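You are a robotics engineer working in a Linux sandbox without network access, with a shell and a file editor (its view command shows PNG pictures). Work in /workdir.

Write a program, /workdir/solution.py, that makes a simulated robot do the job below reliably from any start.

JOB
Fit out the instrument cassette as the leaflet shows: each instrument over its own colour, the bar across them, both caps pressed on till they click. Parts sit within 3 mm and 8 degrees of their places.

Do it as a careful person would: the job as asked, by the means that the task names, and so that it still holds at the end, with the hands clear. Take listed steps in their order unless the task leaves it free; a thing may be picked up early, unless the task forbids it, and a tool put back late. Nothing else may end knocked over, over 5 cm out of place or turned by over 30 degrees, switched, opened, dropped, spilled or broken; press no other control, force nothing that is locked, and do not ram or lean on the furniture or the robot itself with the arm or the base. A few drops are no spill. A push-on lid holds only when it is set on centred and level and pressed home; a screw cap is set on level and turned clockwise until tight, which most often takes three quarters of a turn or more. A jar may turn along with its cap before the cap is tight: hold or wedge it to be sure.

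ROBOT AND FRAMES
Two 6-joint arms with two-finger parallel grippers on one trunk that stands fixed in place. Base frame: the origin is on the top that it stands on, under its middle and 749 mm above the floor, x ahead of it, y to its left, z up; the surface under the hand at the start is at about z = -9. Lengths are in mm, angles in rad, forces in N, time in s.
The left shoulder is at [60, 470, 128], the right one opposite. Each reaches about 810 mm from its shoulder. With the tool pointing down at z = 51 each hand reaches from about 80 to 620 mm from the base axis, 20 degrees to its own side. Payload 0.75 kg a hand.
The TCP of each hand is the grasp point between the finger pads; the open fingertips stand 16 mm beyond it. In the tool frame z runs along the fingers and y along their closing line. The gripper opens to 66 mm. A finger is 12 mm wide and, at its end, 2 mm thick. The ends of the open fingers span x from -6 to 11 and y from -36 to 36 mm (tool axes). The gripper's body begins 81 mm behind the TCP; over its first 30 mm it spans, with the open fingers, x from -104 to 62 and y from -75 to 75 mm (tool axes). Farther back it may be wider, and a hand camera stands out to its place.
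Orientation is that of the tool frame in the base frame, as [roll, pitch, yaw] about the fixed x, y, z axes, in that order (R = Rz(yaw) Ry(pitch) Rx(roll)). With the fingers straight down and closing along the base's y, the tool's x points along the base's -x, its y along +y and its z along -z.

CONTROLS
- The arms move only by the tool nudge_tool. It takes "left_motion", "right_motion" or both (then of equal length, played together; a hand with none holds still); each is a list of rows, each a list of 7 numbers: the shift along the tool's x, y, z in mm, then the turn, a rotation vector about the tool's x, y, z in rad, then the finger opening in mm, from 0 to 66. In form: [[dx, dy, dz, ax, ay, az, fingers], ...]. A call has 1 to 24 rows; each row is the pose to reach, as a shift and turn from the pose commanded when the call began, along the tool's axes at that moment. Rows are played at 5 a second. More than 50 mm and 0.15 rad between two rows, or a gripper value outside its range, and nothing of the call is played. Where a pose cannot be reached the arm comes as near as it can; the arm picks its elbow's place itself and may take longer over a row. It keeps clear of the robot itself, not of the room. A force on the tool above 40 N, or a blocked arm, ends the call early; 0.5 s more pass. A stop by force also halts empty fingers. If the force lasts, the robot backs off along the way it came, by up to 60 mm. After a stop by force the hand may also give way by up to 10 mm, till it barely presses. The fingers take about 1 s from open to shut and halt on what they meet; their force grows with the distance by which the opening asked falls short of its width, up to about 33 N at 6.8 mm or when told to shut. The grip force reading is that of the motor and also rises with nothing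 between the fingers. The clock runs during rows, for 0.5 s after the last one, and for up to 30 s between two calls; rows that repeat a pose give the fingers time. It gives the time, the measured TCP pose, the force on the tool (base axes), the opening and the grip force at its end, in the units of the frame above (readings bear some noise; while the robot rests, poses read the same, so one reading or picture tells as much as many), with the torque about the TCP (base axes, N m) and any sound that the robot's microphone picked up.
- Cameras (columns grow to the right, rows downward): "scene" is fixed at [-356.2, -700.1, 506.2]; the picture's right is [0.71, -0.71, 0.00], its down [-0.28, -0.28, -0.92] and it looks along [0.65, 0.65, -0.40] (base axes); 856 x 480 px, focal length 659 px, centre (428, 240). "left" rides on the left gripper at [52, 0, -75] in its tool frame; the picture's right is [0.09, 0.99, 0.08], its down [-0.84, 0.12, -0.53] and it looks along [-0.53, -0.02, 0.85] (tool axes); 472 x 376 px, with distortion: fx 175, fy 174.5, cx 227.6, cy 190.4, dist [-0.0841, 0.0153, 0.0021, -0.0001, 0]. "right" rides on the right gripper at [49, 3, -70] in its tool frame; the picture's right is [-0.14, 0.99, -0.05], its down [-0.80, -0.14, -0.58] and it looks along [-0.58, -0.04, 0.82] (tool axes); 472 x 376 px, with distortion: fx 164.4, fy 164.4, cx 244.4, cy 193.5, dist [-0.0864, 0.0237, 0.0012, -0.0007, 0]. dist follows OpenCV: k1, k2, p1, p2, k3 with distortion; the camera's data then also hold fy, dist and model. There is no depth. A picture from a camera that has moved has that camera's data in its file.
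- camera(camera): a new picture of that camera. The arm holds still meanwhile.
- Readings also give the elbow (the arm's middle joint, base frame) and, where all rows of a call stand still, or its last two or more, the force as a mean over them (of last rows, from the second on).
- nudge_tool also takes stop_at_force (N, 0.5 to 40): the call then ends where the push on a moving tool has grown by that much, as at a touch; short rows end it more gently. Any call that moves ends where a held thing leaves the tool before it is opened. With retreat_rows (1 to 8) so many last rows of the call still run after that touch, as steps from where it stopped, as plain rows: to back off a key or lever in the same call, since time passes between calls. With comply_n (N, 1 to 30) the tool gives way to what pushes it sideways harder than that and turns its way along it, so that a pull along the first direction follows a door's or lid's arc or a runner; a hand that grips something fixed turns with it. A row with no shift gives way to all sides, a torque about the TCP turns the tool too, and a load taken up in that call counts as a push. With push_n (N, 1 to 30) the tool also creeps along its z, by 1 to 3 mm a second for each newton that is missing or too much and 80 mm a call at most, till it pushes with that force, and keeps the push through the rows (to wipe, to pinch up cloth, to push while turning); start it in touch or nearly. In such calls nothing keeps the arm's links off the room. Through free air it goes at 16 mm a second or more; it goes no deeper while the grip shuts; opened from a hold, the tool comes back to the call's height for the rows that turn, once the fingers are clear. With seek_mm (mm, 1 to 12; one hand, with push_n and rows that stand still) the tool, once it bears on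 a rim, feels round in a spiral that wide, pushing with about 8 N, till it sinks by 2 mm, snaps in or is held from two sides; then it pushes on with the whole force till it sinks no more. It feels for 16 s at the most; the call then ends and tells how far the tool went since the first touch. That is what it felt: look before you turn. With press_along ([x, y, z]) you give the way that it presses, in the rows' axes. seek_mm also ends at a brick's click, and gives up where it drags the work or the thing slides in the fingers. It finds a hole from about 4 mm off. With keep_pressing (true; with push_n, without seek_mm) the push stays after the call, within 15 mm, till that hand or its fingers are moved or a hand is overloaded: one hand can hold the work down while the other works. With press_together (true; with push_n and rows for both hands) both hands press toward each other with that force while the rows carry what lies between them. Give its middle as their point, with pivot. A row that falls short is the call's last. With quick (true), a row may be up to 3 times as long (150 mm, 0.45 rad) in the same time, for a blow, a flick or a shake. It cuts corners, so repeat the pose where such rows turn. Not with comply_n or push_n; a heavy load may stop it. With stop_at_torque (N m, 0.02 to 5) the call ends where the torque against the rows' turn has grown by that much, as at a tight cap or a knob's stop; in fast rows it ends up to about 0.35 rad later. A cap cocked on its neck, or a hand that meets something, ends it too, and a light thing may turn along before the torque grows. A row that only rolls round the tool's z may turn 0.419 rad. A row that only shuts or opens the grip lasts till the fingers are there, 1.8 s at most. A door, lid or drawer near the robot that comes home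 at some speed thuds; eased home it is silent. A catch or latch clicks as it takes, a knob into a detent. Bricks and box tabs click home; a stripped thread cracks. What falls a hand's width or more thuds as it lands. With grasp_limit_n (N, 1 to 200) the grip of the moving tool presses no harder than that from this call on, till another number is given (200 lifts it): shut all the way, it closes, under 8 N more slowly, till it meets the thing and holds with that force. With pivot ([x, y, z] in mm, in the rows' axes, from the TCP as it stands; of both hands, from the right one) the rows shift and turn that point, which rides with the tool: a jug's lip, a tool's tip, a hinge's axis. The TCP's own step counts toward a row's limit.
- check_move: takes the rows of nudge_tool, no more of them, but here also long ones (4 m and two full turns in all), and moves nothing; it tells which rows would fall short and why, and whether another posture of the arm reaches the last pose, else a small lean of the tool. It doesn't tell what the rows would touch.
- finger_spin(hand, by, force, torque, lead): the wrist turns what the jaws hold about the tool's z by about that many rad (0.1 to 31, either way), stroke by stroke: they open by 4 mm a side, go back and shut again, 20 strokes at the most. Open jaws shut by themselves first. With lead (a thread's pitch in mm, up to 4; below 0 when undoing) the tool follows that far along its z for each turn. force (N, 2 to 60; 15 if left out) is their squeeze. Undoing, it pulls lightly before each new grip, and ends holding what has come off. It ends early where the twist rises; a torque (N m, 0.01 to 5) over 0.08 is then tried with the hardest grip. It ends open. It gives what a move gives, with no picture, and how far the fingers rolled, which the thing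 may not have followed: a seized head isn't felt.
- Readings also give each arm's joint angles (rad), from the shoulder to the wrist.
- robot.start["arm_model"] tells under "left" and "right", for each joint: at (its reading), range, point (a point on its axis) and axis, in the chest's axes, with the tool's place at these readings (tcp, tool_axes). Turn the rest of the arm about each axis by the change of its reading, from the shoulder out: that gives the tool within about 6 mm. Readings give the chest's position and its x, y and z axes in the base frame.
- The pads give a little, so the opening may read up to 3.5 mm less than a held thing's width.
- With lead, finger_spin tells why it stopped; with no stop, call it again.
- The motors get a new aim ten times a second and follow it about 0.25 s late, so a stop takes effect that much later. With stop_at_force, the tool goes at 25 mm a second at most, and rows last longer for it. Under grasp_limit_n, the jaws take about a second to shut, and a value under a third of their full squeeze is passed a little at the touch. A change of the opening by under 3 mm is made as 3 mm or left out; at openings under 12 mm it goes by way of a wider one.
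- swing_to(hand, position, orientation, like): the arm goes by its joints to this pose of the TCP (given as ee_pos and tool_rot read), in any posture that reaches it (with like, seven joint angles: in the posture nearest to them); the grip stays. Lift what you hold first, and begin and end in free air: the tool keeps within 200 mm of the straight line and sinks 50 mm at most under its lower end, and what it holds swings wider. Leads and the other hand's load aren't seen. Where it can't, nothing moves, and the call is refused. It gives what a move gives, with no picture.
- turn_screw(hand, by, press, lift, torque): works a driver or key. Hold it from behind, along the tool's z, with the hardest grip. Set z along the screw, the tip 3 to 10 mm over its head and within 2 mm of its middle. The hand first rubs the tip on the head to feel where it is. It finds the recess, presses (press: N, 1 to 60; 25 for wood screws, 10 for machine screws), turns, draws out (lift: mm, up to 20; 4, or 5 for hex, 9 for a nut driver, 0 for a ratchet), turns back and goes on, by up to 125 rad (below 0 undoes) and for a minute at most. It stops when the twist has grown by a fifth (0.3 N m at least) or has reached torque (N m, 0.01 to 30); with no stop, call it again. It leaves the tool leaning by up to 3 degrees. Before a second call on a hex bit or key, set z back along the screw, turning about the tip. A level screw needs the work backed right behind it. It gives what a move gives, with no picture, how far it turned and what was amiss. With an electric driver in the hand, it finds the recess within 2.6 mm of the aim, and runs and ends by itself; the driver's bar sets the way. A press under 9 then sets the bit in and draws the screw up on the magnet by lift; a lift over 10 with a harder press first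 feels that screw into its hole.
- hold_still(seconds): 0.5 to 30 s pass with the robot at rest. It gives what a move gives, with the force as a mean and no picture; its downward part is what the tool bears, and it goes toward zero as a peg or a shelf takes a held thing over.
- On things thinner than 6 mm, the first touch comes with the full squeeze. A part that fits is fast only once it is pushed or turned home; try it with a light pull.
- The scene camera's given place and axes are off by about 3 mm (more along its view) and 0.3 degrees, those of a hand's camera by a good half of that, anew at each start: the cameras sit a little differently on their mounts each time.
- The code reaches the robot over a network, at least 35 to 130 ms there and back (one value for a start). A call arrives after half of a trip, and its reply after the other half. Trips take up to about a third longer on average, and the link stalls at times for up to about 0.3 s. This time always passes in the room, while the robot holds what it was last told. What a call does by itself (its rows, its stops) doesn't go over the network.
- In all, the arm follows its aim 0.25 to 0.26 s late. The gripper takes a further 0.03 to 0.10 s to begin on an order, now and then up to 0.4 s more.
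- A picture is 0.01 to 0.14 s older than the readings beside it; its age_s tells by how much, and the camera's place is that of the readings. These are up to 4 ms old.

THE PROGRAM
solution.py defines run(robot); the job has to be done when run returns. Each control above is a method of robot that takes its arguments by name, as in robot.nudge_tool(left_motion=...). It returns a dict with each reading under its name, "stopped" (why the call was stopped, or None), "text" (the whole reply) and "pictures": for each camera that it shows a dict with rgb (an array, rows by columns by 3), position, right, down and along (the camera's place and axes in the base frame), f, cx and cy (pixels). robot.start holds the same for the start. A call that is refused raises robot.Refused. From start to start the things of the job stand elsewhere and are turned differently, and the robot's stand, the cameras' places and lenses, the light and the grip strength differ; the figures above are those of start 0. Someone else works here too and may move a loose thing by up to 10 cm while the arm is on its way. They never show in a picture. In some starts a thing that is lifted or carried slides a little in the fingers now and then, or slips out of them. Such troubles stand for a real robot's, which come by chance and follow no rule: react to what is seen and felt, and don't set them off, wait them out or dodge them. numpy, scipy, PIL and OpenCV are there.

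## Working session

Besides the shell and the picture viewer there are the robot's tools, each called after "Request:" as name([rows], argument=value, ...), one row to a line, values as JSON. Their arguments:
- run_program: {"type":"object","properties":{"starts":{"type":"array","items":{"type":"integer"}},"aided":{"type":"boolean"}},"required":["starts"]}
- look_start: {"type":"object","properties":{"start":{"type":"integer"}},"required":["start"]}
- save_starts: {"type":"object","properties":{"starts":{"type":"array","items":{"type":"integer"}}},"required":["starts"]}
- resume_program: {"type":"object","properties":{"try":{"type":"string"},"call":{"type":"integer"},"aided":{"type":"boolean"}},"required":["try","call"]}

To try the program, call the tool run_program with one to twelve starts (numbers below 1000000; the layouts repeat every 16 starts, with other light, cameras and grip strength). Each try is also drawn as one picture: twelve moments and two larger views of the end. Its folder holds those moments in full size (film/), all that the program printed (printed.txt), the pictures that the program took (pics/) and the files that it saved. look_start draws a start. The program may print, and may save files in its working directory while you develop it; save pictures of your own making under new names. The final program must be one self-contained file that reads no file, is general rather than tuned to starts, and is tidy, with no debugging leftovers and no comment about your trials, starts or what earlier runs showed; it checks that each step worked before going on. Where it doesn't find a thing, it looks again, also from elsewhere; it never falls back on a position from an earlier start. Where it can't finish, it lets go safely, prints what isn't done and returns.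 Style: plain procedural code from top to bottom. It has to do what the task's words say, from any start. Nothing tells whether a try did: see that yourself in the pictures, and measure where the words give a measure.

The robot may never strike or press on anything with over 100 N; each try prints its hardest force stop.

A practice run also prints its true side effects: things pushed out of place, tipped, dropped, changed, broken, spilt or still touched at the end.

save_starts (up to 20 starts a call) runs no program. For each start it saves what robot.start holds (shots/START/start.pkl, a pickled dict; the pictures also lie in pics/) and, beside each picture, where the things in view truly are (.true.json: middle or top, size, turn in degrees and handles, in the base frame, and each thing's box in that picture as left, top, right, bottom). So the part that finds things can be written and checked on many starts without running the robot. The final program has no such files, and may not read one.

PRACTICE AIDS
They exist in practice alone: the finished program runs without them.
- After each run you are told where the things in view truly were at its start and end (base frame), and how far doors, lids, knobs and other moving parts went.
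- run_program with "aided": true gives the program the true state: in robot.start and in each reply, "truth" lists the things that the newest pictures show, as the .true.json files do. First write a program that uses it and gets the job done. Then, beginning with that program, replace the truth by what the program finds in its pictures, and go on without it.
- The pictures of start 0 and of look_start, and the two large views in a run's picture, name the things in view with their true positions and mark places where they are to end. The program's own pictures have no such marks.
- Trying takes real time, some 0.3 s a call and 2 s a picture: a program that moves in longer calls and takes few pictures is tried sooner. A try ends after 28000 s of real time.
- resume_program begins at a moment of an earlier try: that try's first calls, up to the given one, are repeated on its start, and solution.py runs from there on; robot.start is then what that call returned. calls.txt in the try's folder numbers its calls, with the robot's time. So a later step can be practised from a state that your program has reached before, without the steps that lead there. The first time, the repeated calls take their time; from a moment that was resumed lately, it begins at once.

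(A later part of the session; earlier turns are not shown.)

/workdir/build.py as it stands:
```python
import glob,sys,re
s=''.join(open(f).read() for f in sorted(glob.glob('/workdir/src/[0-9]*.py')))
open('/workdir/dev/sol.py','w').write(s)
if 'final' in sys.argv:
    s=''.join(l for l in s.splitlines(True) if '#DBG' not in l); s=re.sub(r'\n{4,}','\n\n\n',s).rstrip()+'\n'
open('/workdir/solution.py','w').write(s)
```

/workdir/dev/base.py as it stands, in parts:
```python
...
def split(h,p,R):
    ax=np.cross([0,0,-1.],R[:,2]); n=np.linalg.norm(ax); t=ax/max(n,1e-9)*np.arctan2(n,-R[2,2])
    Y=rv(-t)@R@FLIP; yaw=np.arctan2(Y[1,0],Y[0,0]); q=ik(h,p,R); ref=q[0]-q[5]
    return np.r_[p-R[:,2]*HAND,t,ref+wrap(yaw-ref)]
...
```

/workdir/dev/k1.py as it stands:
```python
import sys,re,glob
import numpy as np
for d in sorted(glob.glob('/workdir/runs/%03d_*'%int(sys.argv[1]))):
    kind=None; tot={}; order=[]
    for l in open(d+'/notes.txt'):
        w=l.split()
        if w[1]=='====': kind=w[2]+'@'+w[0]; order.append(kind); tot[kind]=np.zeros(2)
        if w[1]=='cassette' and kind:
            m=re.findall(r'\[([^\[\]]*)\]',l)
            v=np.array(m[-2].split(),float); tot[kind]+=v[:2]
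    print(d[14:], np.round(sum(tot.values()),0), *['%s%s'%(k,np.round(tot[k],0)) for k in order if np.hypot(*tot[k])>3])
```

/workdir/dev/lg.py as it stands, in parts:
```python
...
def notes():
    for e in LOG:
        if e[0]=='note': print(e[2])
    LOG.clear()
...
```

```bash
cd /workdir && ls; ls -d */033* runs/* 2>/dev/null | tail -20; cat dev/sm.py | head -20; cat dev/pv.py; cd dev; python3 k1.py 33
```

```text
build.py
dev
pics
runs
shots
solution.py
src
start0
v
runs/033_start37
runs/033_start37
runs/033_start39
runs/033_start39
runs/033_start40
runs/033_start40
runs/033_start42
runs/033_start42
runs/033_start44
runs/033_start44
runs/033_start46
runs/033_start46
runs/033_start48
runs/033_start48
runs/033_start51
runs/033_start51
runs/033_start57
runs/033_start57
runs/033_start65
runs/033_start65
# sm.py run starts... : one line per attempt
import sys,re,glob
ALL='all' in sys.argv
for s in [a for a in sys.argv[2:] if a!='all'] or sorted(int(d.split('start')[1]) for d in glob.glob('/workdir/runs/%03d_*'%int(sys.argv[1]))):
    T=open('/workdir/runs/%03d_start%s/notes.txt'%(int(sys.argv[1]),s)).read(); print('start',s,T.strip().split('\n')[-1])
    for B in T.split('==== ')[1:]:
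        N=[(l.split()+['',''])[1:] for l in B.replace('[',' ').replace(']',' ').split('\n')[1:]]; G=lambda k:[n[1:-2] for n in N if n[0]==k]
        f=lambda v:'%d'%round(100*float(v))
        o=[B.split('\n')[0][:4].ljust(4),(B.split('\n')+['',''])[1].split(' ')[0]]
        o+=['L%s(%s)'%(l[0],' '.join(['%d'%float(v) for v in l[1:4]]+['%.1f'%float(v) for v in l[4:7]]+[f(l[7])])) for l in G('lies')]+['trav%d'%max(map(float,t)) for t in G('travel') if max(map(float,t))<0 and max(map(float,t))>-1e9]+['refu%d'%len(G('refused'))]*bool(G('refused'))
        o+=[p[0][0]+'%.1f'%float(p[1]) for p in G('plan')]+['o'+f(n[-1]) for n in G('over')]+['n'+f(n[-1]) for n in G('near')]
        H=G('held')
        if H: o+=['h'+f(H[0][-1])+'-'+f(min(float(h[-1]) for h in H)),'ch%d'%len(G('changed'))]
        if G('hop'): o+=['hops%d'%len(G('hop'))]+['d%.0f/%.0f'%(float(d[2]),float(d[5])) for d in G('down')]
        o+=['P%s:%.0fN'%(p[0],float(p[-1])) for p in G('press')[-1:]]+[h[0] for h in G('heard')]
        o+=['C%s %s s%s'%(c[0],' '.join(['%.1f'%float(v) for v in c[1:4]]+['%.0f'%float(v) for v in c[4:7]]),f(c[7])) for c in G('check')]
        o+=['NOCAS']*len(G('no'))+['!'+' '.join(n)[:70] for n in G('SETBACK')]
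        C=G('check') or G('heard') and [[0]*7+[1]]; fine=C and not G('lies') and not any('trav' in x for x in o) and float(G('plan')[0][1])<4 and len(G('hop'))<4 and float(C[-1][7])>.5 and max(abs(float(v)) for v in C[-1][1:4])<1.9 and not G('no') and not G('SETBACK') and min([float(n[-1]) for n in G('over')+G('near')]+[1])>.7 and ('cap' not in o[0] or G('heard'))
        if ALL or not fine: print(' '.join(o))
from lg import *
# pv.py cols scale run:start:id|tTIME ...
ims=[]; C={}
for a in sys.argv[3:]:
    r,s,*I=a.split(':')
    L,P=load(int(r),s); t=0; T={}
    for e in L:
        if e[0]=='move': t=e[4]['time_s']
        if e[0]=='pic': T[e[1]['id']]=t
    for i in I:
        i=min(T,key=lambda k:abs(T[k]-float(i[1:]))) if i[0]=='t' else int(i)
        ims.append(label(P[i]['rgb'].copy(),'s%s #%d t%d'%(s,i,T[i])))
show(ims,int(sys.argv[1]),float(sys.argv[2]))
033_start34 [1. 1.]
033_start36 [-1.  1.]
033_start37 [2. 4.] red@229[2. 3.]
033_start39 [ 1. -1.] comb@209[ 3. -2.]
033_start40 [1. 1.]
033_start42 [-0.  0.]
033_start44 [-0.  0.]
033_start46 [0. 2.]
033_start48 [2. 2.]
033_start51 [-0.  1.]
033_start57 [-0.  0.]
033_start65 [1. 1.]
```

```bash
cd /workdir && awk '$1>=500 && $1<=575' runs/033_start37/notes.txt | cut -c1-170; echo; awk '$1>=215 && $1<=400' runs/033_start39/notes.txt | cut -c1-170
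```

```text
504 check 122 [-0.33 -0.81 -0.64 -2.29 -3.23  2.06] 0.84
504 ==== pot
504 travel [-3.23 15.  ]
510 over 123 [1.08 0.57 0.  ] 0.95
510 plan right 8.57 [-2.59 -4.49 29.79] [ 0.52  0.07 -0.85] [-0.47 -0.82 -0.32]
510 travel [-14.34   2.57]
522 near 124 [ 0.21 -0.1   0.01] 0.84
523 settle 1 [-1.13  0.51 -1.59]
524 settle 1 [-0.49  0.34 -0.05]
526 grip 31.3 27.23 [-0.22 -0.02  0.25]
526 SETBACK the fingers missed the pot
526 ==== pot
529 travel [-25.76  -9.41  -9.75 -24.66  -8.53  -4.36  -8.31   0.19  -0.51]
537 cassette 125 (array([0, 0]), array([-37.,  -3.]), 175) [np.int64(159)] [0.04 0.02 0.31] [ 0.29 -2.2   0.93]
544 travel [-1.21  8.4 ]
549 travel [-0.02  8.71]
554 lies 126 [ 594.24 -150.85   -0.38] [0. 0. 1.] 0.99
564 over 130 [0.43 0.29 0.  ] 0.91
564 plan right 3.39 [-4.52  7.82 29.21] [ 0.28 -0.49 -0.83] [ 0.41 -0.71  0.56]
564 travel [4.93]
568 near 131 [ 0.08 -0.02  0.01] 0.96
569 settle 1 [ 0.01  0.41 -1.01]
571 settle 2 [-0.72  0.23  0.1 ]
572 grip 26. 27.23 [ 0.3  -0.65 -0.21]
575 held 132 [ 0.61 -0.12 -0.83 -8.24  3.9  -0.  ] 0.86 0.89
575 changed
575 travel [-17.81   5.  ]

219 over 44 [-0.46  1.02 -0.  ] 0.99
219 plan right 2.34 [20.59 -0.   24.62] [-0.45  0.   -0.89] [ 0.89 -0.   -0.45]
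222 near 45 [0.53 0.01 0.  ] 0.92
224 settle 1 [ 1.5  -0.21 -0.32]
225 settle 1 [ 0.82  0.08 -0.18]
227 grip 12.9 13.65 [0.85 1.34 3.47]
229 held 46 [-0.57 -0.01  0.33  2.35 -0.88 -0.99] 0.78 0.79
229 changed
229 travel [ 3.5 15. ]
236 held 47 [ 0.06  0.13  0.01 -6.79  0.62  3.2 ] 0.74 0.76
236 cassette 47 (array([0, 0]), array([-39., -23.]), 130) [np.int64(108)] [ 0.42 -0.29 -0.05] [ 1.06 -1.84 -0.35]
238 held 48 [ 0.13  0.03  0.04 -0.96  2.18  0.17] 0.79 0.82
238 cassette 48 (array([0, 0]), array([-27., -13.]), 120) [np.int64(105)] [-0.27  0.24 -0.3 ] [-0.32  1.84  0.23]
239 hop 0 [0. 0.] [-1.61 -0.33  3.59 -1.61 -0.11  3.04] [ 6.3  9.7 12.4]
244 hop 1 [0.65 0.09] [-1.41  1.84  7.41 -1.43  1.79  4.53] [ 0.8  1.4 10.4]
245 held 49 [ 0.27  0.   -0.26 -0.16 13.03  1.69] 0.75 0.83
245 cassette 49 (array([0, 0]), array([-23., -14.]), 118) [np.int64(104)] [ 2.39 -0.97  0.88] [ 1.97 -0.53  0.  ]
248 hop 2 [ 1.21 -0.64] [0.32 0.64 3.67 0.31 1.05 2.05] [ 4.9  8.1 11.2]
253 hop 3 [ 1.09 -0.98] [ 0.67  0.59  3.01  0.66 -0.    2.13] [2.6 4.7 9.4]
254 held 50 [ 0.13  0.05 -0.08 -6.84 32.89  5.19] 0.66 0.81
254 changed
254 cassette 50 (array([0, 0]), array([-26., -15.]), 119) [np.int64(100)] [ 0.26  0.59 -0.37] [-0.67 -2.02 -0.54]
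257 hop 4 [ 0.33 -1.18] [-0.75 -0.59  4.07 -0.75 -0.56  2.81] [ 2.8  3.9 10.3]
262 hop 5 [ 1.52 -1.28] [ 0.73  0.08  3.81  0.72 -1.03  2.62] [3.5 5.1 9.2]
263 held 51 [ 0.09 -0.06  0.05 -2.15 30.69  1.2 ] 0.63 0.82
263 changed
263 cassette 51 (array([0, 0]), array([-28., -12.]), 109) [np.int64(96)] [-0.6  -0.73  0.61] [-1.22  1.81  2.77]
266 hop 6 [ 0.64 -0.03] [-0.03  1.22  3.27 -0.04  0.84  2.19] [ 3.3  4.3 10.7]
270 hop 7 [ 0.33 -1.83] [-1.88 -0.78  5.96 -1.9  -1.37  3.85] [3.  2.3 9. ]
272 held 52 [ 0.16  0.05  0.34 -4.38  9.54  2.62] 0.79 0.81
272 cassette 52 (array([0, 0]), array([-27., -14.]), 112) [np.int64(98)] [ 0.26  0.43 -0.82] [ 1.53 -1.09 -1.37]
275 hop 8 [ 2.42 -0.48] [1.32 0.13 4.18 1.32 0.53 3.12] [ 1.9  3.2 10. ]
280 hop 9 [ 0.12 -0.38] [-1.64 -0.53  4.29 -1.64 -0.09  2.87] [3.3 2.5 9.3]
281 held 53 [ 0.23 -0.05 -0.24  8.43 -7.08 -7.02] 0.74 0.76
281 cassette 53 (array([0, 0]), array([-20.,  -8.]), 109) [np.int64(97)] [ 0.91 -1.43 -0.24] [-1.87  1.35  3.27]
284 hop 10 [ 2.02 -1.73] [ 0.54 -2.15  6.58  0.54 -1.83  5.1 ] [ 1.6  0.9 10.2]
288 hop 11 [1.89 1.13] [0.53 1.21 4.74 0.52 0.77 2.7 ] [ 3.   4.7 10.3]
288 SETBACK the comb does not go into its place
288 ==== comb
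291 travel [ 3.29 15.  ]
310 cassette 54 (array([0, 0]), array([-36.,   2.]), 282) [np.int64(258)] [0.32 0.02 0.26] [ 0.58  0.97 -0.34]
328 lies 55 [ 407.8  -165.53    0.13] [ 0. -0.  1.] 0.94
346 over 59 [ 0.34 -0.03 -0.01] 0.99
346 plan right 2.32 [-20.59   0.    24.62] [ 0.45 -0.   -0.89] [ 0.89 -0.    0.45]
349 near 60 [ 0.16 -0.27 -0.12] 0.96
350 settle 1 [-0.27  0.47  0.14]
352 settle 1 [ 0.02 -0.48  0.21]
353 grip 12.9 13.65 [-0.61  0.4   0.6 ]
355 held 61 [-0.34  0.11  1.42 -6.39 23.3  -1.71] 0.88 0.89
355 changed
355 travel [ 1.19  0.82 11.66]
368 held 62 [ -1.72  -0.01   0.02   0.9  191.18 -18.29] 0.43 0.83
368 changed
368 cassette 62 (array([0, 0]), array([-37.,  -2.]), 209) [np.int64(177)] [-0.33  0.2  -0.09] [ 0.27 -1.04 -0.74]
368 SETBACK the right arm cannot reach that far
368 ==== comb
369 travel [-0.44  5.15 15.  ]
395 cassette 63 (array([0, 0]), array([-36.,   4.]), 297) [np.int64(275)] [-0.05  0.24  0.06] [-1.23  1.66  0.72]
```

```bash
cd /workdir && awk '$1>=520 && $1<=1070' runs/033_start40/notes.txt | grep -v travel | cut -c1-170
```

```text
521 over 107 [ 0.24  0.18 -0.03] 0.93
521 plan left 1.69 [ 0.    1.2  13.41] [ 0.   -0.15 -0.99] [-1.  0.  0.]
526 near 108 [0.13 0.19 0.02] 0.9
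527 settle 1 [0.61 0.56 0.29]
529 settle 1 [ 0.74  0.16 -0.26]
530 grip 9.9 10.82 [-0.61  0.27  0.32]
532 held 109 [ 0.02 -0.57 -1.14 -0.   10.29  0.16] 0.62 0.94
532 changed
535 held 110 [ 0.12 -0.09 -0.8  -0.   20.06 -3.66] 0.88 0.88
535 cassette 110 (array([0, 0]), array([-24.,  11.]), 208) [np.int64(188)] [ 0.13 -0.13 -0.34] [-0.34 -1.02 -0.58]
537 held 111 [-0.01 -0.2  -0.19 -0.   12.75  1.25] 0.79 0.8
537 cassette 111 (array([0, 0]), array([-20.,   8.]), 149) [np.int64(130)] [0.08 0.13 0.17] [ 0.03  0.84 -0.06]
539 hop 0 [0. 0.] [-0.86  0.06  1.14 -0.86 -0.3   1.2 ] [ 5.8 -8.5  7.8]
540 held 112 [ -0.6   -0.43  -3.48  -0.   -23.9    5.05] 0.37 0.44
540 cassette 112 (array([0, 0]), array([-15.,  11.]), 134) [np.int64(115)] [-0.13  0.25  0.17] [ 0.04  0.13 -0.01]
540 down [-0.35 -1.71  0.82 -0.35 -1.74  0.5 ] [ 3.5 -6.2 12.7]
549 check 114 [ 0.57 -1.32  2.28  0.   -7.92 -5.15] 0.48
549 SETBACK the black does not sit right
549 ==== black
551 cassette 115 (array([0, 0]), array([-41.,   1.]), 220) [np.int64(177)] [ 0.21  0.06 -0.18] [-0.26 -0.32 -0.39]
573 lies 116 [ 410.43 -203.47    0.39] [0. 0. 1.] 0.65
595 lies 120 [384.77 -98.72  23.07] [ 0. -0.  1.] 0.57
655 spot black 0.61@440,-469 0.61@353,-15 0.57@346,-439
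655 way black [-0.86 -1.29]
678 lies 138 [ 293.12 -626.3    -0.82] [-0.02 -0.    1.  ] 0.68
698 lies 142 [ 405.11 -628.58   -0.08] [0. 0. 1.] 0.66
698 spot black 0.61@353,-15 0.52@436,-50 0.49@319,-95
698 way black [68.78 52.34]
725 lies 146 [ 410.54 -202.88    0.84] [0. 0. 1.] 0.64
747 lies 150 [384.34 -98.67  23.09] [-0.01  0.    1.  ] 0.58
747 spot black 0.52@436,-50 0.49@319,-95 0.45@354,-98
747 way black [7.68 0.27]
771 lies 154 [351.99 -15.75  14.61] [ 0.01 -0.    1.  ] 0.6
793 lies 158 [ 409.9  -202.46    1.24] [-0. -0.  1.] 0.61
854 spot black 0.60@439,-459 0.59@352,-441 0.52@368,-15
854 way black [-0.92 -1.24]
877 lies 176 [ 294.5  -625.76   -0.31] [-0.01 -0.    1.  ] 0.71
897 lies 180 [ 389.96 -628.04   -0.14] [0.01 0.   1.  ] 0.63
897 spot black 0.52@368,-15 0.46@436,-38 0.44@141,-403
897 way black [56.01 54.12]
924 lies 184 [ 409.86 -203.4     0.4 ] [0.01 0.   1.  ] 0.63
946 lies 188 [353.42 -16.51  15.21] [-0.  0.  1.] 0.64
946 ==== dispenser
954 over 192 [0.11 0.   0.  ] 0.98
954 plan right 0.54 [ 0.  0. 28.] [ 0.  0. -1.] [-1.  0.  0.]
958 near 193 [0.54 0.09 0.01] 0.95
959 settle 1 [0.07 0.24 1.38]
960 settle 1 [-0.23  0.21  0.79]
962 grip 25.4 26.06 [ 0.09  0.37 -0.4 ]
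964 held 194 [-0.14  0.11 -0.51  3.32 30.24  3.15] 0.65 0.81
964 changed
970 held 195 [ -0.1   -0.14   0.27  14.44   3.92 -10.33] 0.7 0.75
970 cassette 195 (array([0, 0]), array([-8., 20.]), 199) [np.int64(180)] [-0.32 -0.1  -0.13] [2.16 0.74 0.93]
972 held 196 [ -0.27   0.1    0.56  -1.02   8.37 -10.29] 0.79 0.79
972 cassette 196 (array([0, 0]), array([-4., 17.]), 159) [np.int64(147)] [0.53 0.   0.1 ] [-0.26 -0.19  0.13]
974 hop 0 [0. 0.] [-0.05 -0.48  0.41 -0.05 -0.41  0.42] [3.5 4.1 9. ]
975 down [-0.6  -0.16  0.56 -0.6  -0.09  0.51] [ 4.2  7.1 15.8]
983 check 198 [ -0.32  -0.19   0.65   0.6  -26.77  -1.2 ] 0.91
983 ==== bur holder
988 over 199 [0.17 0.12 0.  ] 0.98
988 plan right 0. [ 0.  0. 28.] [ 0.  0. -1.] [-1.  0.  0.]
992 near 200 [ 0.01  0.06 -0.  ] 0.98
993 settle 1 [-0.75 -0.22  0.48]
995 settle 1 [ 0.02 -0.3   0.6 ]
996 grip 19.8 20.16 [ 0.34 -0.08  0.07]
999 held 201 [-1.14  0.14  1.11  0.8  40.14  2.32] 0.83 0.93
999 changed
1004 held 202 [-0.18  0.03  0.31 -3.92 -2.7   2.01] 0.72 0.75
1004 cassette 202 (array([0, 0]), array([-12.,  20.]), 174) [np.int64(156)] [-0.3   0.08  0.31] [-1.07  2.8  -0.39]
1006 held 203 [-0.01 -0.35  0.01 22.91 12.29 -2.15] 0.56 0.61
1006 cassette 203 (array([0, 0]), array([-9., 14.]), 154) [np.int64(134)] [ 0.21 -0.33 -0.02] [-0.51 -0.39  0.24]
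1008 hop 0 [0. 0.] [-0.38 -0.04 -0.88 -0.38 -0.07 -0.74] [3.4 2.3 6.9]
1009 down [-0.28  0.08 -0.93 -0.28  0.12 -0.92] [ 3.5  6.2 11.7]
1017 check 205 [  0.04  -0.1   -0.5   -0.5  -46.8    1.83] 0.88
1017 ==== pot
1026 over 206 [0.29 0.06 0.  ] 0.97
1026 plan right 0.52 [ 0.  0. 29.] [ 0.  0. -1.] [-1.  0.  0.]
1030 near 207 [0.1  0.11 0.01] 0.95
1031 settle 1 [-1.29 -0.69 -0.3 ]
1033 settle 1 [0.32 0.26 0.57]
1034 grip 27. 27.73 [-0.58  0.29  0.18]
1037 held 208 [ 0.52  0.21 -0.67 -0.12  3.34  0.  ] 0.73 0.84
1037 changed
1044 held 209 [-0.16 -0.15  0.23 18.42 14.34  0.  ] 0.71 0.75
1044 cassette 209 (array([0, 0]), array([-10.,  15.]), 162) [np.int64(144)] [-0.11  0.01 -0.38] [-0.84 -2.5  -0.3 ]
1046 held 210 [-0.19 -0.    0.28 11.92 20.69  0.  ] 0.69 0.68
1046 cassette 210 (array([0, 0]), array([-8., 10.]), 128) [np.int64(114)] [ 0.11 -0.11  0.25] [0.35 0.7  0.27]
1048 hop 0 [0. 0.] [0.26 1.02 0.15 0.26 1.02 0.11] [3.8 4.7 6. ]
1049 down [0.2  1.03 0.04 0.2  1.1  0.05] [ 5.3  4.3 10.7]
1057 check 212 [  0.76   0.41   0.15  -2.16 -72.46  -0.  ] 0.94
1057 ==== bar
1066 over 213 [-1.1  -1.67 -0.29] 0.76
1066 plan right 0.95 [-41.71   0.    20.62] [ 0.17  0.   -0.99] [-0.99  0.   -0.17]
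1069 near 214 [ 0.42  0.42 -0.54] 0.7
```

```bash
cd /workdir/dev && cat lg.py; cat harness.py; cat t_cap.sh; grep -n "25[0-4]\." ../runs/033_start39/calls.txt | head; python3 pv.py 3 1.3 33:39:46:48:49:50:51:53
```

```text
import pickle,time,glob,sys,numpy as np,cv2
sys.path.insert(0,'/workdir/dev')
import sol
from sol import *
from mont import mont
np.set_printoptions(precision=2,suppress=True,linewidth=170)
def show(ims,cols=2,sc=1.0,f='a'): mont([np.ascontiguousarray(i[...,::-1]) for i in ims],f'/workdir/v/{f}.png',cols,sc)
def load(run,s=None,r_prime=True):
    d=glob.glob('/workdir/runs/%03d_start%s'%(run,'*' if s is None else s))[0]
    L=pickle.load(open(d+'/log.pkl','rb')); LOG.clear()
    for e in L:
        if e[0]=='cal': WORLD.update(e[2],reply={'time_s':0},walls=[]); ARMS.update(e[3])
    P=[dict(e[1],truth=e[2]) for e in L if e[0]=='pic']
    for a in ARMS.values(): a['tints']=np.ones((1,3))
    if r_prime and len(P)>35: [prep(dict(P[i])) for i in (23,24,25,30,31,32)]
    return L,P
def notes():
    for e in LOG:
        if e[0]=='note': print(e[2])
    LOG.clear()
from cam import ruler
def plane(p,F,x0,x1,y0,y1,res,step=10,gain=1,gamma=1):
    X,Y=np.meshgrid(np.arange(x0,x1,res),np.arange(y1,y0,-res))
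    im=sample(p['rgb'],project(p,apply(inverse(p['view'])@F,np.dstack([X,Y,0*X]))))
    im=np.clip((im/255.)**gamma*255*gain,0,255).astype(np.uint8)
    return ruler(im,x0,y1,res,step) if step else im
def old6():
    load(11); from cam import pics
    P=pics('006_start0')
    for k,p in enumerate(P):
        h=p['hand']=p['name']; p['joints']=inverse_kinematics(h,stated_pose(p)@inverse(ARMS[h]['mount'])); p['view']=camera_pose(p,ARMS[h]['errors'],WORLD['table']); p['tool']=tool_pose(h,p['joints']); p['width']=p['read'][h+'_gripper_width']; p['id']=k
    return P
SIDE=np.array([[1,0,0,0],[0,0,-1,0],[0,1,0,0],[0,0,0,1.]])
def at(x,y,yaw,z=0): return pose((x,y,z),(0,0,np.radians(yaw)))
def prep(p):
    p['free']=free_of_fingers(p); p['colour']=balanced(p); return p
def truth(P): return list({(t['name'],round(t['centre'][0]/5),round(t['centre'][1]/5)):t for p in P for t in p['truth'] or []}.values())
def edge(p):
    im=p['rgb'].copy(); m=p['free'].astype(np.uint8); im[m!=cv2.dilate(m,np.ones((3,3)))]=(255,0,0); return im
SURV=[(10,0),(12,1),(12,3),(12,4),(12,9),(12,10),(12,11),(12,12),(12,14)]
def overlay(p,k,place,n=300,pad=14,edges=True,m=None):
    tc=inverse(p['view'])@place; pts=outline(k,place,p['view'][:3,3])[0]; px=project(p,apply(tc,pts)); q=np.clip(px[px[:,0]>-1e3],0,(471,375))
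    if not len(q): return np.zeros((n,m or n,3),np.uint8)
    m=m or n; c=(q.min(0)+q.max(0))/2; z=min(m/(np.ptp(q[:,0])+2*pad),n/(np.ptp(q[:,1])+2*pad)); A=np.array([[z,0,m/2-c[0]*z],[0,z,n/2-c[1]*z]])
    im=cv2.warpAffine(p['rgb'],A,(m,n),flags=cv2.INTER_CUBIC)
    for a in px: cv2.circle(im,tuple(np.int32(16*(A@np.r_[a,1]))),10,(255,255,0) if k!='yellow' else (0,0,255),-1,cv2.LINE_AA,4)
    return im
def label(im,t): cv2.putText(im,t,(3,14),0,.45,(255,255,255),1,cv2.LINE_AA); return im
# harness.py run start call 'code' : append a resume harness to solution.py
from lg import *
import base64
L,P=load(int(sys.argv[1]),sys.argv[2])
cal=[e for e in L if e[0]=='cal'][0]; W=pickle.loads([e for e in L if e[0]=='world'][0][1])
W.update({k:cal[2][k] for k in ('table','scale','cassette')})
A={h:dict(errors=a['errors'],lag=a['lag'],tints=ARMS[h]['tints'][:2000:4]) for h,a in cal[3].items()}
def plain(x):
    if isinstance(x,np.ndarray): return 'np.array(%r)'%x.tolist()
    if isinstance(x,dict): return '{'+','.join('%r:%s'%(k,plain(v)) for k,v in x.items())+'}'
    if isinstance(x,(list,tuple)): return '['+','.join(plain(v) for v in x)+']'
    return repr(x.item() if isinstance(x,np.generic) else x)
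open('/workdir/solution.py','a').write('''
def job(robot):
    robot.start["pictures"] = {h: robot.camera(camera=h)["pictures"][h] for h in SIDES}
    wake(robot); WORLD.update(%s)
    for h,a in %s.items(): ARMS[h].update(a)
    steps = leaflet_steps(INSTRUMENTS)
    try:
        %s
    except (Setback, RuntimeError, robot.Refused) as e: print("FAILED", e)
    retire()
'''%(plain(W),plain(A),sys.argv[3]))
cd /workdir && python3 build.py && cd dev && python3 harness.py 26 17 'WORLD["parts"]=[p for p in WORLD["parts"] if p["kind"]=="cap" and p["place"][0,3]<200]+[dict(kind=k,seat=s,place=WORLD["cassette"]@s) for k,s in steps[:-1]]; fit_in(*steps[-1])'
151:151 252.7 s nudge_tool
152:152 254.2 s nudge_tool
153:153 254.3 s camera
```

View /workdir/v/a.png

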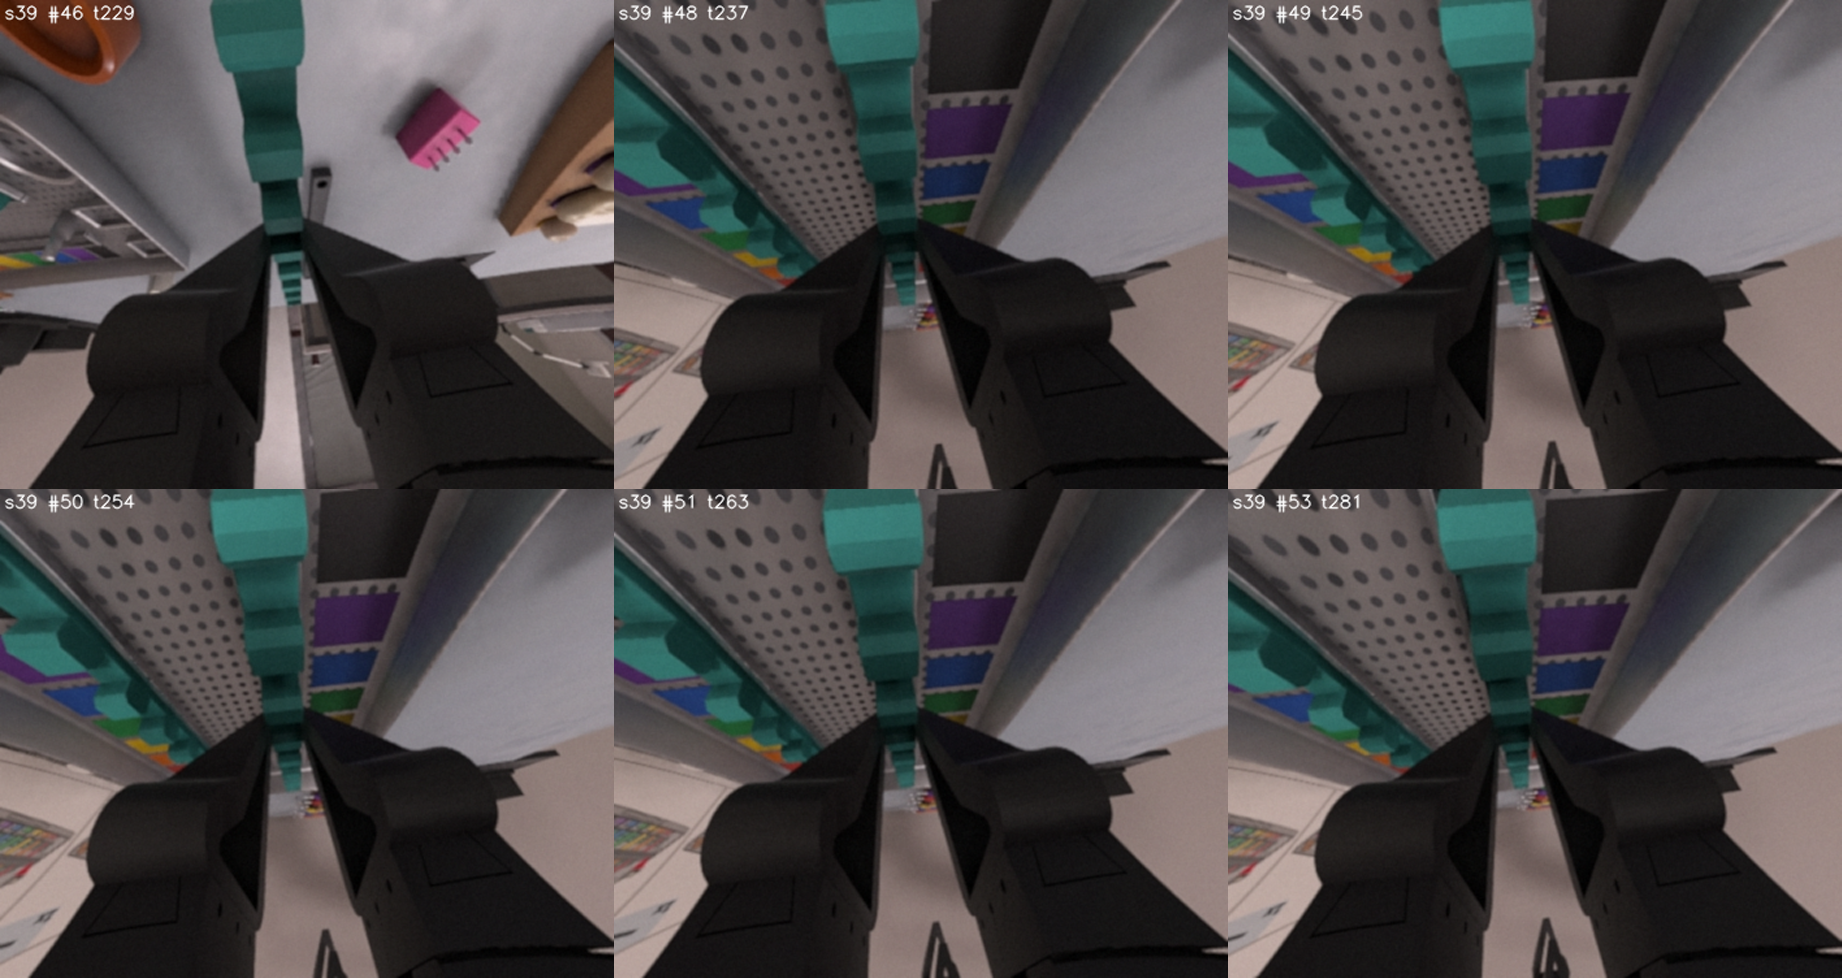

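```bash
cd /workdir/dev && cat > q1.py <<'E'
import glob,re,numpy as np,collections
Z=collections.defaultdict(list); G=collections.defaultdict(list); S=collections.defaultdict(list)
for d in sorted(glob.glob('/workdir/runs/0[23]*')):
    if int(d.split('/')[-1][:3])<22 or int(d.split('/')[-1][:3])==32: continue
    try: T=open(d+'/notes.txt').read()
    except: continue
    for B in T.split('==== ')[1:]:
        k=B.split('\n')[0]; kk=k if k in('comb','bar','cap','pot','dispenser','bur holder','black') else 'inst'
        for l in B.replace('[',' ').replace(']',' ').split('\n')[1:]:
            w=l.split()
            if len(w)>2 and w[1]=='hop': Z[kk].append((float(w[7])+float(w[10]))/2)
            if len(w)>2 and w[1]=='grip': G[kk].append([float(w[2])-float(w[3]),float(w[6])])
            if len(w)>2 and w[1]=='check': S[kk].append([float(v) for v in w[3:]])
np.set_printoptions(precision=2,suppress=True,linewidth=170)
for k in Z:
    print(k,len(Z[k]),dict(sorted(collections.Counter(int(np.floor(z)) for z in Z[k]).items())))
    g=np.array(G[k]); print('   width',np.percentile(g[:,0],[0,2,50,98,100]),'dz',np.percentile(g[:,1],[0,2,50,98,100]))
    if S[k]:
        s=np.array(S[k]); print('   support',np.sort(s[:,6])[:6],'max|x|',abs(s[:,:3]).max(0), 'z',np.percentile(s[:,2],[0,50,100]))
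E
python3 q1.py
```

```text
comb 125 {-2: 1, -1: 42, 0: 20, 1: 12, 2: 11, 3: 23, 4: 3, 5: 6, 6: 3, 7: 1, 8: 3}
   width [-1.39 -1.29 -0.8  -0.55 -0.46] dz [-4.06 -2.11  0.28  3.35  3.84]
   support [0.86 0.86 0.87 0.87 0.89 0.9 ] max|x| [1.22 0.76 1.41] z [-1.41 -0.18  1.29]
inst 248 {0: 8, 1: 68, 2: 111, 3: 46, 4: 9, 5: 4, 6: 1, 7: 1}
   width [-1.22 -1.22 -1.01 -0.8  -0.8 ] dz [-3.37 -1.24 -0.15  1.99  2.35]
   support [0.61 0.62 0.63 0.63 0.63 0.64] max|x| [2.01 1.72 1.57] z [-0.07  0.68  1.57]
black 87 {0: 1, 1: 14, 2: 18, 3: 3, 4: 2, 5: 1, 6: 3, 7: 5, 8: 5, 9: 4, 10: 5, 11: 3, 12: 3, 13: 10, 14: 6, 15: 1, 16: 3}
   width [-1.22 -1.16 -1.01 -0.82 -0.8 ] dz [-1.92 -1.83 -0.17  0.88  1.07]
   support [0.43 0.45 0.46 0.48 0.52 0.57] max|x| [5.28 1.64 2.6 ] z [-1.26  0.46  2.6 ]
dispenser 39 {-1: 8, 0: 16, 1: 6, 2: 2, 5: 2, 6: 2, 7: 2, 8: 1}
   width [-0.91 -0.9  -0.74 -0.55 -0.52] dz [-2.65 -1.56 -0.18  1.59  1.94]
   support [0.8  0.81 0.82 0.83 0.84 0.84] max|x| [1.17 0.68 1.26] z [0.59 0.94 1.26]
bur holder 34 {-2: 7, -1: 14, 0: 9, 1: 1, 2: 2, 5: 1}
   width [-0.74 -0.72 -0.51  0.27  0.33] dz [-1.1  -1.1   0.15  2.33  2.6 ]
   support [0.72 0.73 0.78 0.78 0.79 0.8 ] max|x| [0.63 1.45 2.19] z [-2.19 -0.72 -0.1 ]
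pot 32 {-1: 6, 0: 23, 1: 3}
   width [-1.62 -1.56 -1.08  0.74  4.07] dz [-0.75 -0.72  0.32  3.37  3.82]
   support [0.73 0.75 0.77 0.79 0.8  0.81] max|x| [1.07 0.69 0.57] z [-0.57 -0.01  0.29]
bar 61 {9: 2, 10: 4, 11: 10, 12: 3, 13: 5, 14: 4, 16: 2, 19: 2, 20: 3, 21: 8, 22: 12, 23: 6}
   width [-8.32 -8.18 -1.04 -0.78 -0.7 ] dz [-2.68 -2.31 -0.1   1.31  1.88]
   support [0.39 0.44 0.46 0.48 0.48 0.49] max|x| [1.46 2.79 2.53] z [-2.05  1.5   2.53]
cap 65 {-2: 3, -1: 6, 0: 12, 1: 11, 2: 8, 3: 13, 4: 6, 5: 2, 6: 3, 8: 1}
   width [-19.66  -1.78  -0.53   0.37   0.99] dz [-2.71 -1.95  0.32  1.69  2.44]
   support [0.92 0.94] max|x| [0.12 0.13 0.35] z [0.32 0.33 0.35]
```

```bash
cd /workdir/dev && cat > q2.py <<'E'
import glob,re,numpy as np,collections
for d in sorted(glob.glob('/workdir/runs/0[23]*')):
    if int(d.split('/')[-1][:3])<22 or int(d.split('/')[-1][:3])==32: continue
    try: T=open(d+'/notes.txt').read()
    except: continue
    for B in T.split('==== ')[1:]:
        k=B.split('\n')[0]; H=[]; g=''
        for l in B.replace('[',' ').replace(']',' ').split('\n')[1:]:
            w=l.split()
            if len(w)>2 and w[1]=='hop': H.append('%.1f'%((float(w[7])+float(w[10]))/2))
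            if len(w)>2 and w[1]=='down': H.append('D%.1f'%((float(w[4])+float(w[7]))/2))
            if len(w)>2 and w[1]=='grip': g=w[6]
        if len([h for h in H if h[0]!='D'])>2: print(d.split('/')[-1],k,'dz',g,' '.join(H))
E
python3 q2.py
```

```text
022_start7 green dz -0.49 2.1 D1.0 2.2 D0.7 2.1 D0.8
022_start8 cap dz -0.1 6.0 8.0 3.1 D3.1
023_start3 comb dz 0.23 3.0 3.1 3.2 3.1 3.2 3.2 6.1 3.1 3.3 6.5 3.8 4.0
023_start6 orange dz 2.35 2.4 D0.5 3.8 D0.3 3.3 D0.6 1.9 D0.4
023_start6 blue dz 1.64 4.8 D1.1 6.7 D7.6 4.5 D1.9 3.5 D0.7
023_start6 purple dz -0.35 5.3 D6.6 3.2 D2.3 2.7 D3.3 3.1 D4.7 2.6 D2.3 5.3 D0.9 2.9 D2.2 5.5 D6.4 2.3 D4.4 2.5 D3.4 4.6 D1.1 2.7 D3.6
023_start6 purple dz 1.67 7.6 D7.0 5.2 D0.6 3.7 D1.1 3.3 D2.2 2.7 D1.0 4.4 D2.2 3.1 D2.1
023_start6 black dz 0.28 6.5 D0.9 6.0 D2.9 10.4 7.5 D2.2 11.3 12.1 12.8 7.9 10.7 12.7 7.2 D1.6 10.6
025_start13 bar dz 0.16 21.3 21.2 21.5 21.6 22.2 22.0 22.3 22.3 22.9 22.9 23.8 23.7
025_start15 black dz 0.09 13.6 9.3 8.6 8.4 16.3 13.5 14.0 16.6 13.8 13.2 13.6 9.0
025_start15 black dz -1.3 14.0 8.4 13.4 9.5 8.0 D7.8 11.4 10.8 11.6 14.5 8.3 14.3 9.2
025_start15 black dz 0.03 6.8 D6.4 14.6 13.4 2.2 D1.6 14.3 16.1 15.2 13.9 13.1 10.5 13.9 10.0
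025_start18 comb dz 0.57 -0.3 D1.7 7.5 0.7 D2.7 5.2 8.6 5.2 8.4 3.3 8.4 3.3 3.8 3.7
025_start18 comb dz -0.23 -0.1 D2.4 5.5 1.9 4.0 1.6 D3.0 5.4 2.3 2.4 3.3 3.5 4.5 2.7
025_start18 dispenser dz -0.87 5.8 5.4 6.5 6.6 2.8 D0.7
025_start18 bar dz -0.98 22.7 22.7 21.3 21.8 20.7 21.3 14.2 D2.6
025_start25 comb dz -0.79 -0.2 D1.5 2.0 3.2 1.4 D1.8
025_start27 bar dz 0.41 20.0 21.4 19.1 11.0 D0.6
025_start28 dispenser dz 0.08 7.4 7.4 8.1 1.1 D1.1
033_start36 comb dz 1.85 2.9 2.9 0.9 D0.9
033_start39 comb dz 3.47 3.3 6.0 2.9 2.6 3.4 3.2 2.7 4.9 3.6 3.6 5.8 3.7
033_start39 bar dz -0.15 22.6 22.5 22.8 22.2 23.8 23.8 23.3 20.5 23.0 12.3 D1.4
033_start44 comb dz -0.49 2.3 2.4 1.2 D1.3
033_start48 blue dz -0.18 1.8 D1.0 1.1 D0.9 1.4 D0.1
```

```bash
cd /workdir && awk '$1>=780 && $1<=870' runs/033_start39/notes.txt | cut -c1-170; grep -E "misfits|^[0-9]+ (left|right) " runs/033_start39/notes.txt runs/022_start7/notes.txt | cut -c1-260; cd dev; python3 pv.py 3 1.3 33:39:153:154:155:157:159:162
```

```text
782 check 152 [ 0.51  0.3   0.19  9.88 15.84 -0.  ] 0.77
782 ==== bar
786 over 153 [-0.26  0.11 -0.11] 0.73
786 plan right 2.47 [-46.25   0.    20.62] [ 0.45  0.   -0.89] [-0.89  0.   -0.45]
790 near 154 [-3.45  0.13  0.02] 0.67
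792 settle 1 [ 0.38  1.22 -0.59]
793 settle 1 [0.62 1.12 0.93]
795 grip 15. 15.7 [-0.74  1.18 -0.15]
797 held 155 [ 0.95 -0.02  0.28 18.1  -9.81  0.73] 0.56 0.73
797 changed
797 travel [ 1.56 -7.24 -8.46 15.  ]
802 held 156 [  0.36   0.02  -1.54  42.41   8.21 -20.25] 0.65 0.66
802 cassette 156 (array([0, 0]), array([-23.,  -8.]), 60) [np.int64(42)] [-0.22 -0.54 -0.07] [ 0.61 -4.24  0.34]
803 held 157 [ 0.33  0.03 -1.94 18.14  9.98 -9.07] 0.6 0.62
803 cassette 157 (array([0, 0]), array([-23.,  -6.]), 54) [np.int64(41)] [0.42 0.32 0.08] [-1.71  0.02  0.66]
807 hop 0 [0. 0.] [ 1.52 -0.09 21.58  1.52 -0.47 23.62] [ 4.5  6.3 12.4]
811 hop 1 [-0.61  0.11] [ 0.86 -0.92 20.84  0.83 -2.06 24.16] [10.8 15.2 15. ]
813 held 158 [  0.45   0.1   -1.76   9.54  10.05 -10.45] 0.6 0.63
813 cassette 158 (array([0, 0]), array([-23., -10.]), 54) [np.int64(43)] [-0.31 -0.21 -0.18] [ 0.4  -0.89  0.55]
816 hop 2 [-0.95  0.71] [ 1.47 -0.1  21.47  1.45 -0.75 24.19] [ 6.2  8.8 13. ]
820 hop 3 [-1.53  0.88] [-1.32  0.17 21.13 -1.33  0.42 23.22] [ 9.1 10.7 15.9]
821 held 159 [  0.43  -0.02  -1.05   6.61  -4.89 -14.15] 0.42 0.63
821 changed
821 cassette 159 (array([0, 0]), array([-19.,  -4.]), 59) [np.int64(43)] [-0.19 -0.09 -0.18] [ 0.27 -2.23 -1.32]
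824 hop 4 [-1.49  0.67] [ 0.93  0.25 21.61  0.89  0.3  26.01] [-12.2 -18.9   5.1]
827 hop 5 [-0.96  0.24] [ 2.   -0.76 21.8   1.97 -1.52 25.86] [12.5 15.7 15.7]
828 held 160 [-0.37  0.14 -1.52  2.15 11.96  0.68] 0.61 0.62
828 cassette 160 (array([0, 0]), array([-22.,  -7.]), 53) [np.int64(40)] [0.21 0.48 0.27] [-0.17  3.04 -0.38]
831 hop 6 [-2.34  1.76] [ 0.18  0.62 21.34  0.14  0.46 25.31] [10.6 15.8 15.4]
836 hop 7 [-2.73  0.15] [-3.28 -0.93 19.74 -3.29 -0.85 21.2 ] [ 4.5  2.7 12.2]
837 held 161 [ 0.01  0.11 -2.19 19.49  3.71 -7.68] 0.52 0.64
837 cassette 161 (array([0, 0]), array([-21.,  -7.]), 66) [np.int64(53)] [-0.84  0.14 -0.01] [ 1.11 -0.96 -0.77]
839 hop 8 [-0.09  1.42] [ 1.98 -0.25 21.69  1.96 -0.6  24.36] [10.  12.8 14. ]
843 hop 9 [-2.64  1.83] [-4.44 -0.55 12.17 -4.44 -0.06 12.4 ] [3.6 4.6 5.6]
845 held 162 [  0.19  -0.88  -0.99  24.7   -6.61 -20.28] 0.34 0.44
845 cassette 162 (array([0, 0]), array([-15.,   2.]), 75) [np.int64(62)] [-1.39  0.42 -0.12] [ 0.74  2.62 -0.39]
845 down [-4.33 -0.59  1.7  -4.33 -0.95  1.17] [ -4.2 -10.3   8.6]
853 check 164 [ 1.17 -0.86  0.85  3.03 13.27  1.37] 0.54
853 ==== cap
864 over 165 [0.83 0.83 0.  ] 0.96
864 plan left 0.42 [-2.34 -1.35 19.62] [ 0.15  0.08 -0.99] [0.85 0.49 0.17]
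867 near 166 [ 0.5   0.16 -0.  ] 0.77
868 settle 1 [ 0.69 -0.26 -0.34]
869 settle 1 [ 0.87 -0.16  0.41]
runs/033_start39/notes.txt:82 misfits [1.24 0.76 1.31 0.99 0.78 0.43 0.74 0.45 1.42 3.57 0.56 0.67 0.99 0.94 1.17 0.75 2.45 1.26] [374.14  98.19   4.  ] -88.97
runs/033_start39/notes.txt:82 left [  -4.99   -0.2     3.42   -6.8     7.41 -104.87   -1.28   -0.53    0.58    1.64   -0.47   -0.6    -0.04    0.86    0.73    0.26   -1.7 ]
runs/033_start39/notes.txt:82 right [-15.91 -10.74   2.    34.6   39.07  56.85   1.62  -1.14  -0.5   -0.91   1.37   0.58   0.04  -0.86  -0.72  -3.04   5.23]
runs/022_start7/notes.txt:80 misfits [2.05 0.58 2.09 1.26 1.09 0.63 0.59 1.27 2.36 3.43 1.55 0.62 0.61 1.27 0.75 0.61 1.21 2.89] [374.36  98.47   4.  ] -88.97
runs/022_start7/notes.txt:80 left [ -4.48  -1.15   3.1   -6.05   7.79 -99.34  -0.57  -1.68   0.53   3.11  -1.08  -1.13  -0.03   1.16   0.74   2.13  -1.94]
runs/022_start7/notes.txt:80 right [-15.98  -8.23   0.15  34.51  38.02  54.5    1.57  -1.34  -0.07   0.45   1.     0.64   0.03  -1.16  -0.72  -1.66   4.23]
```

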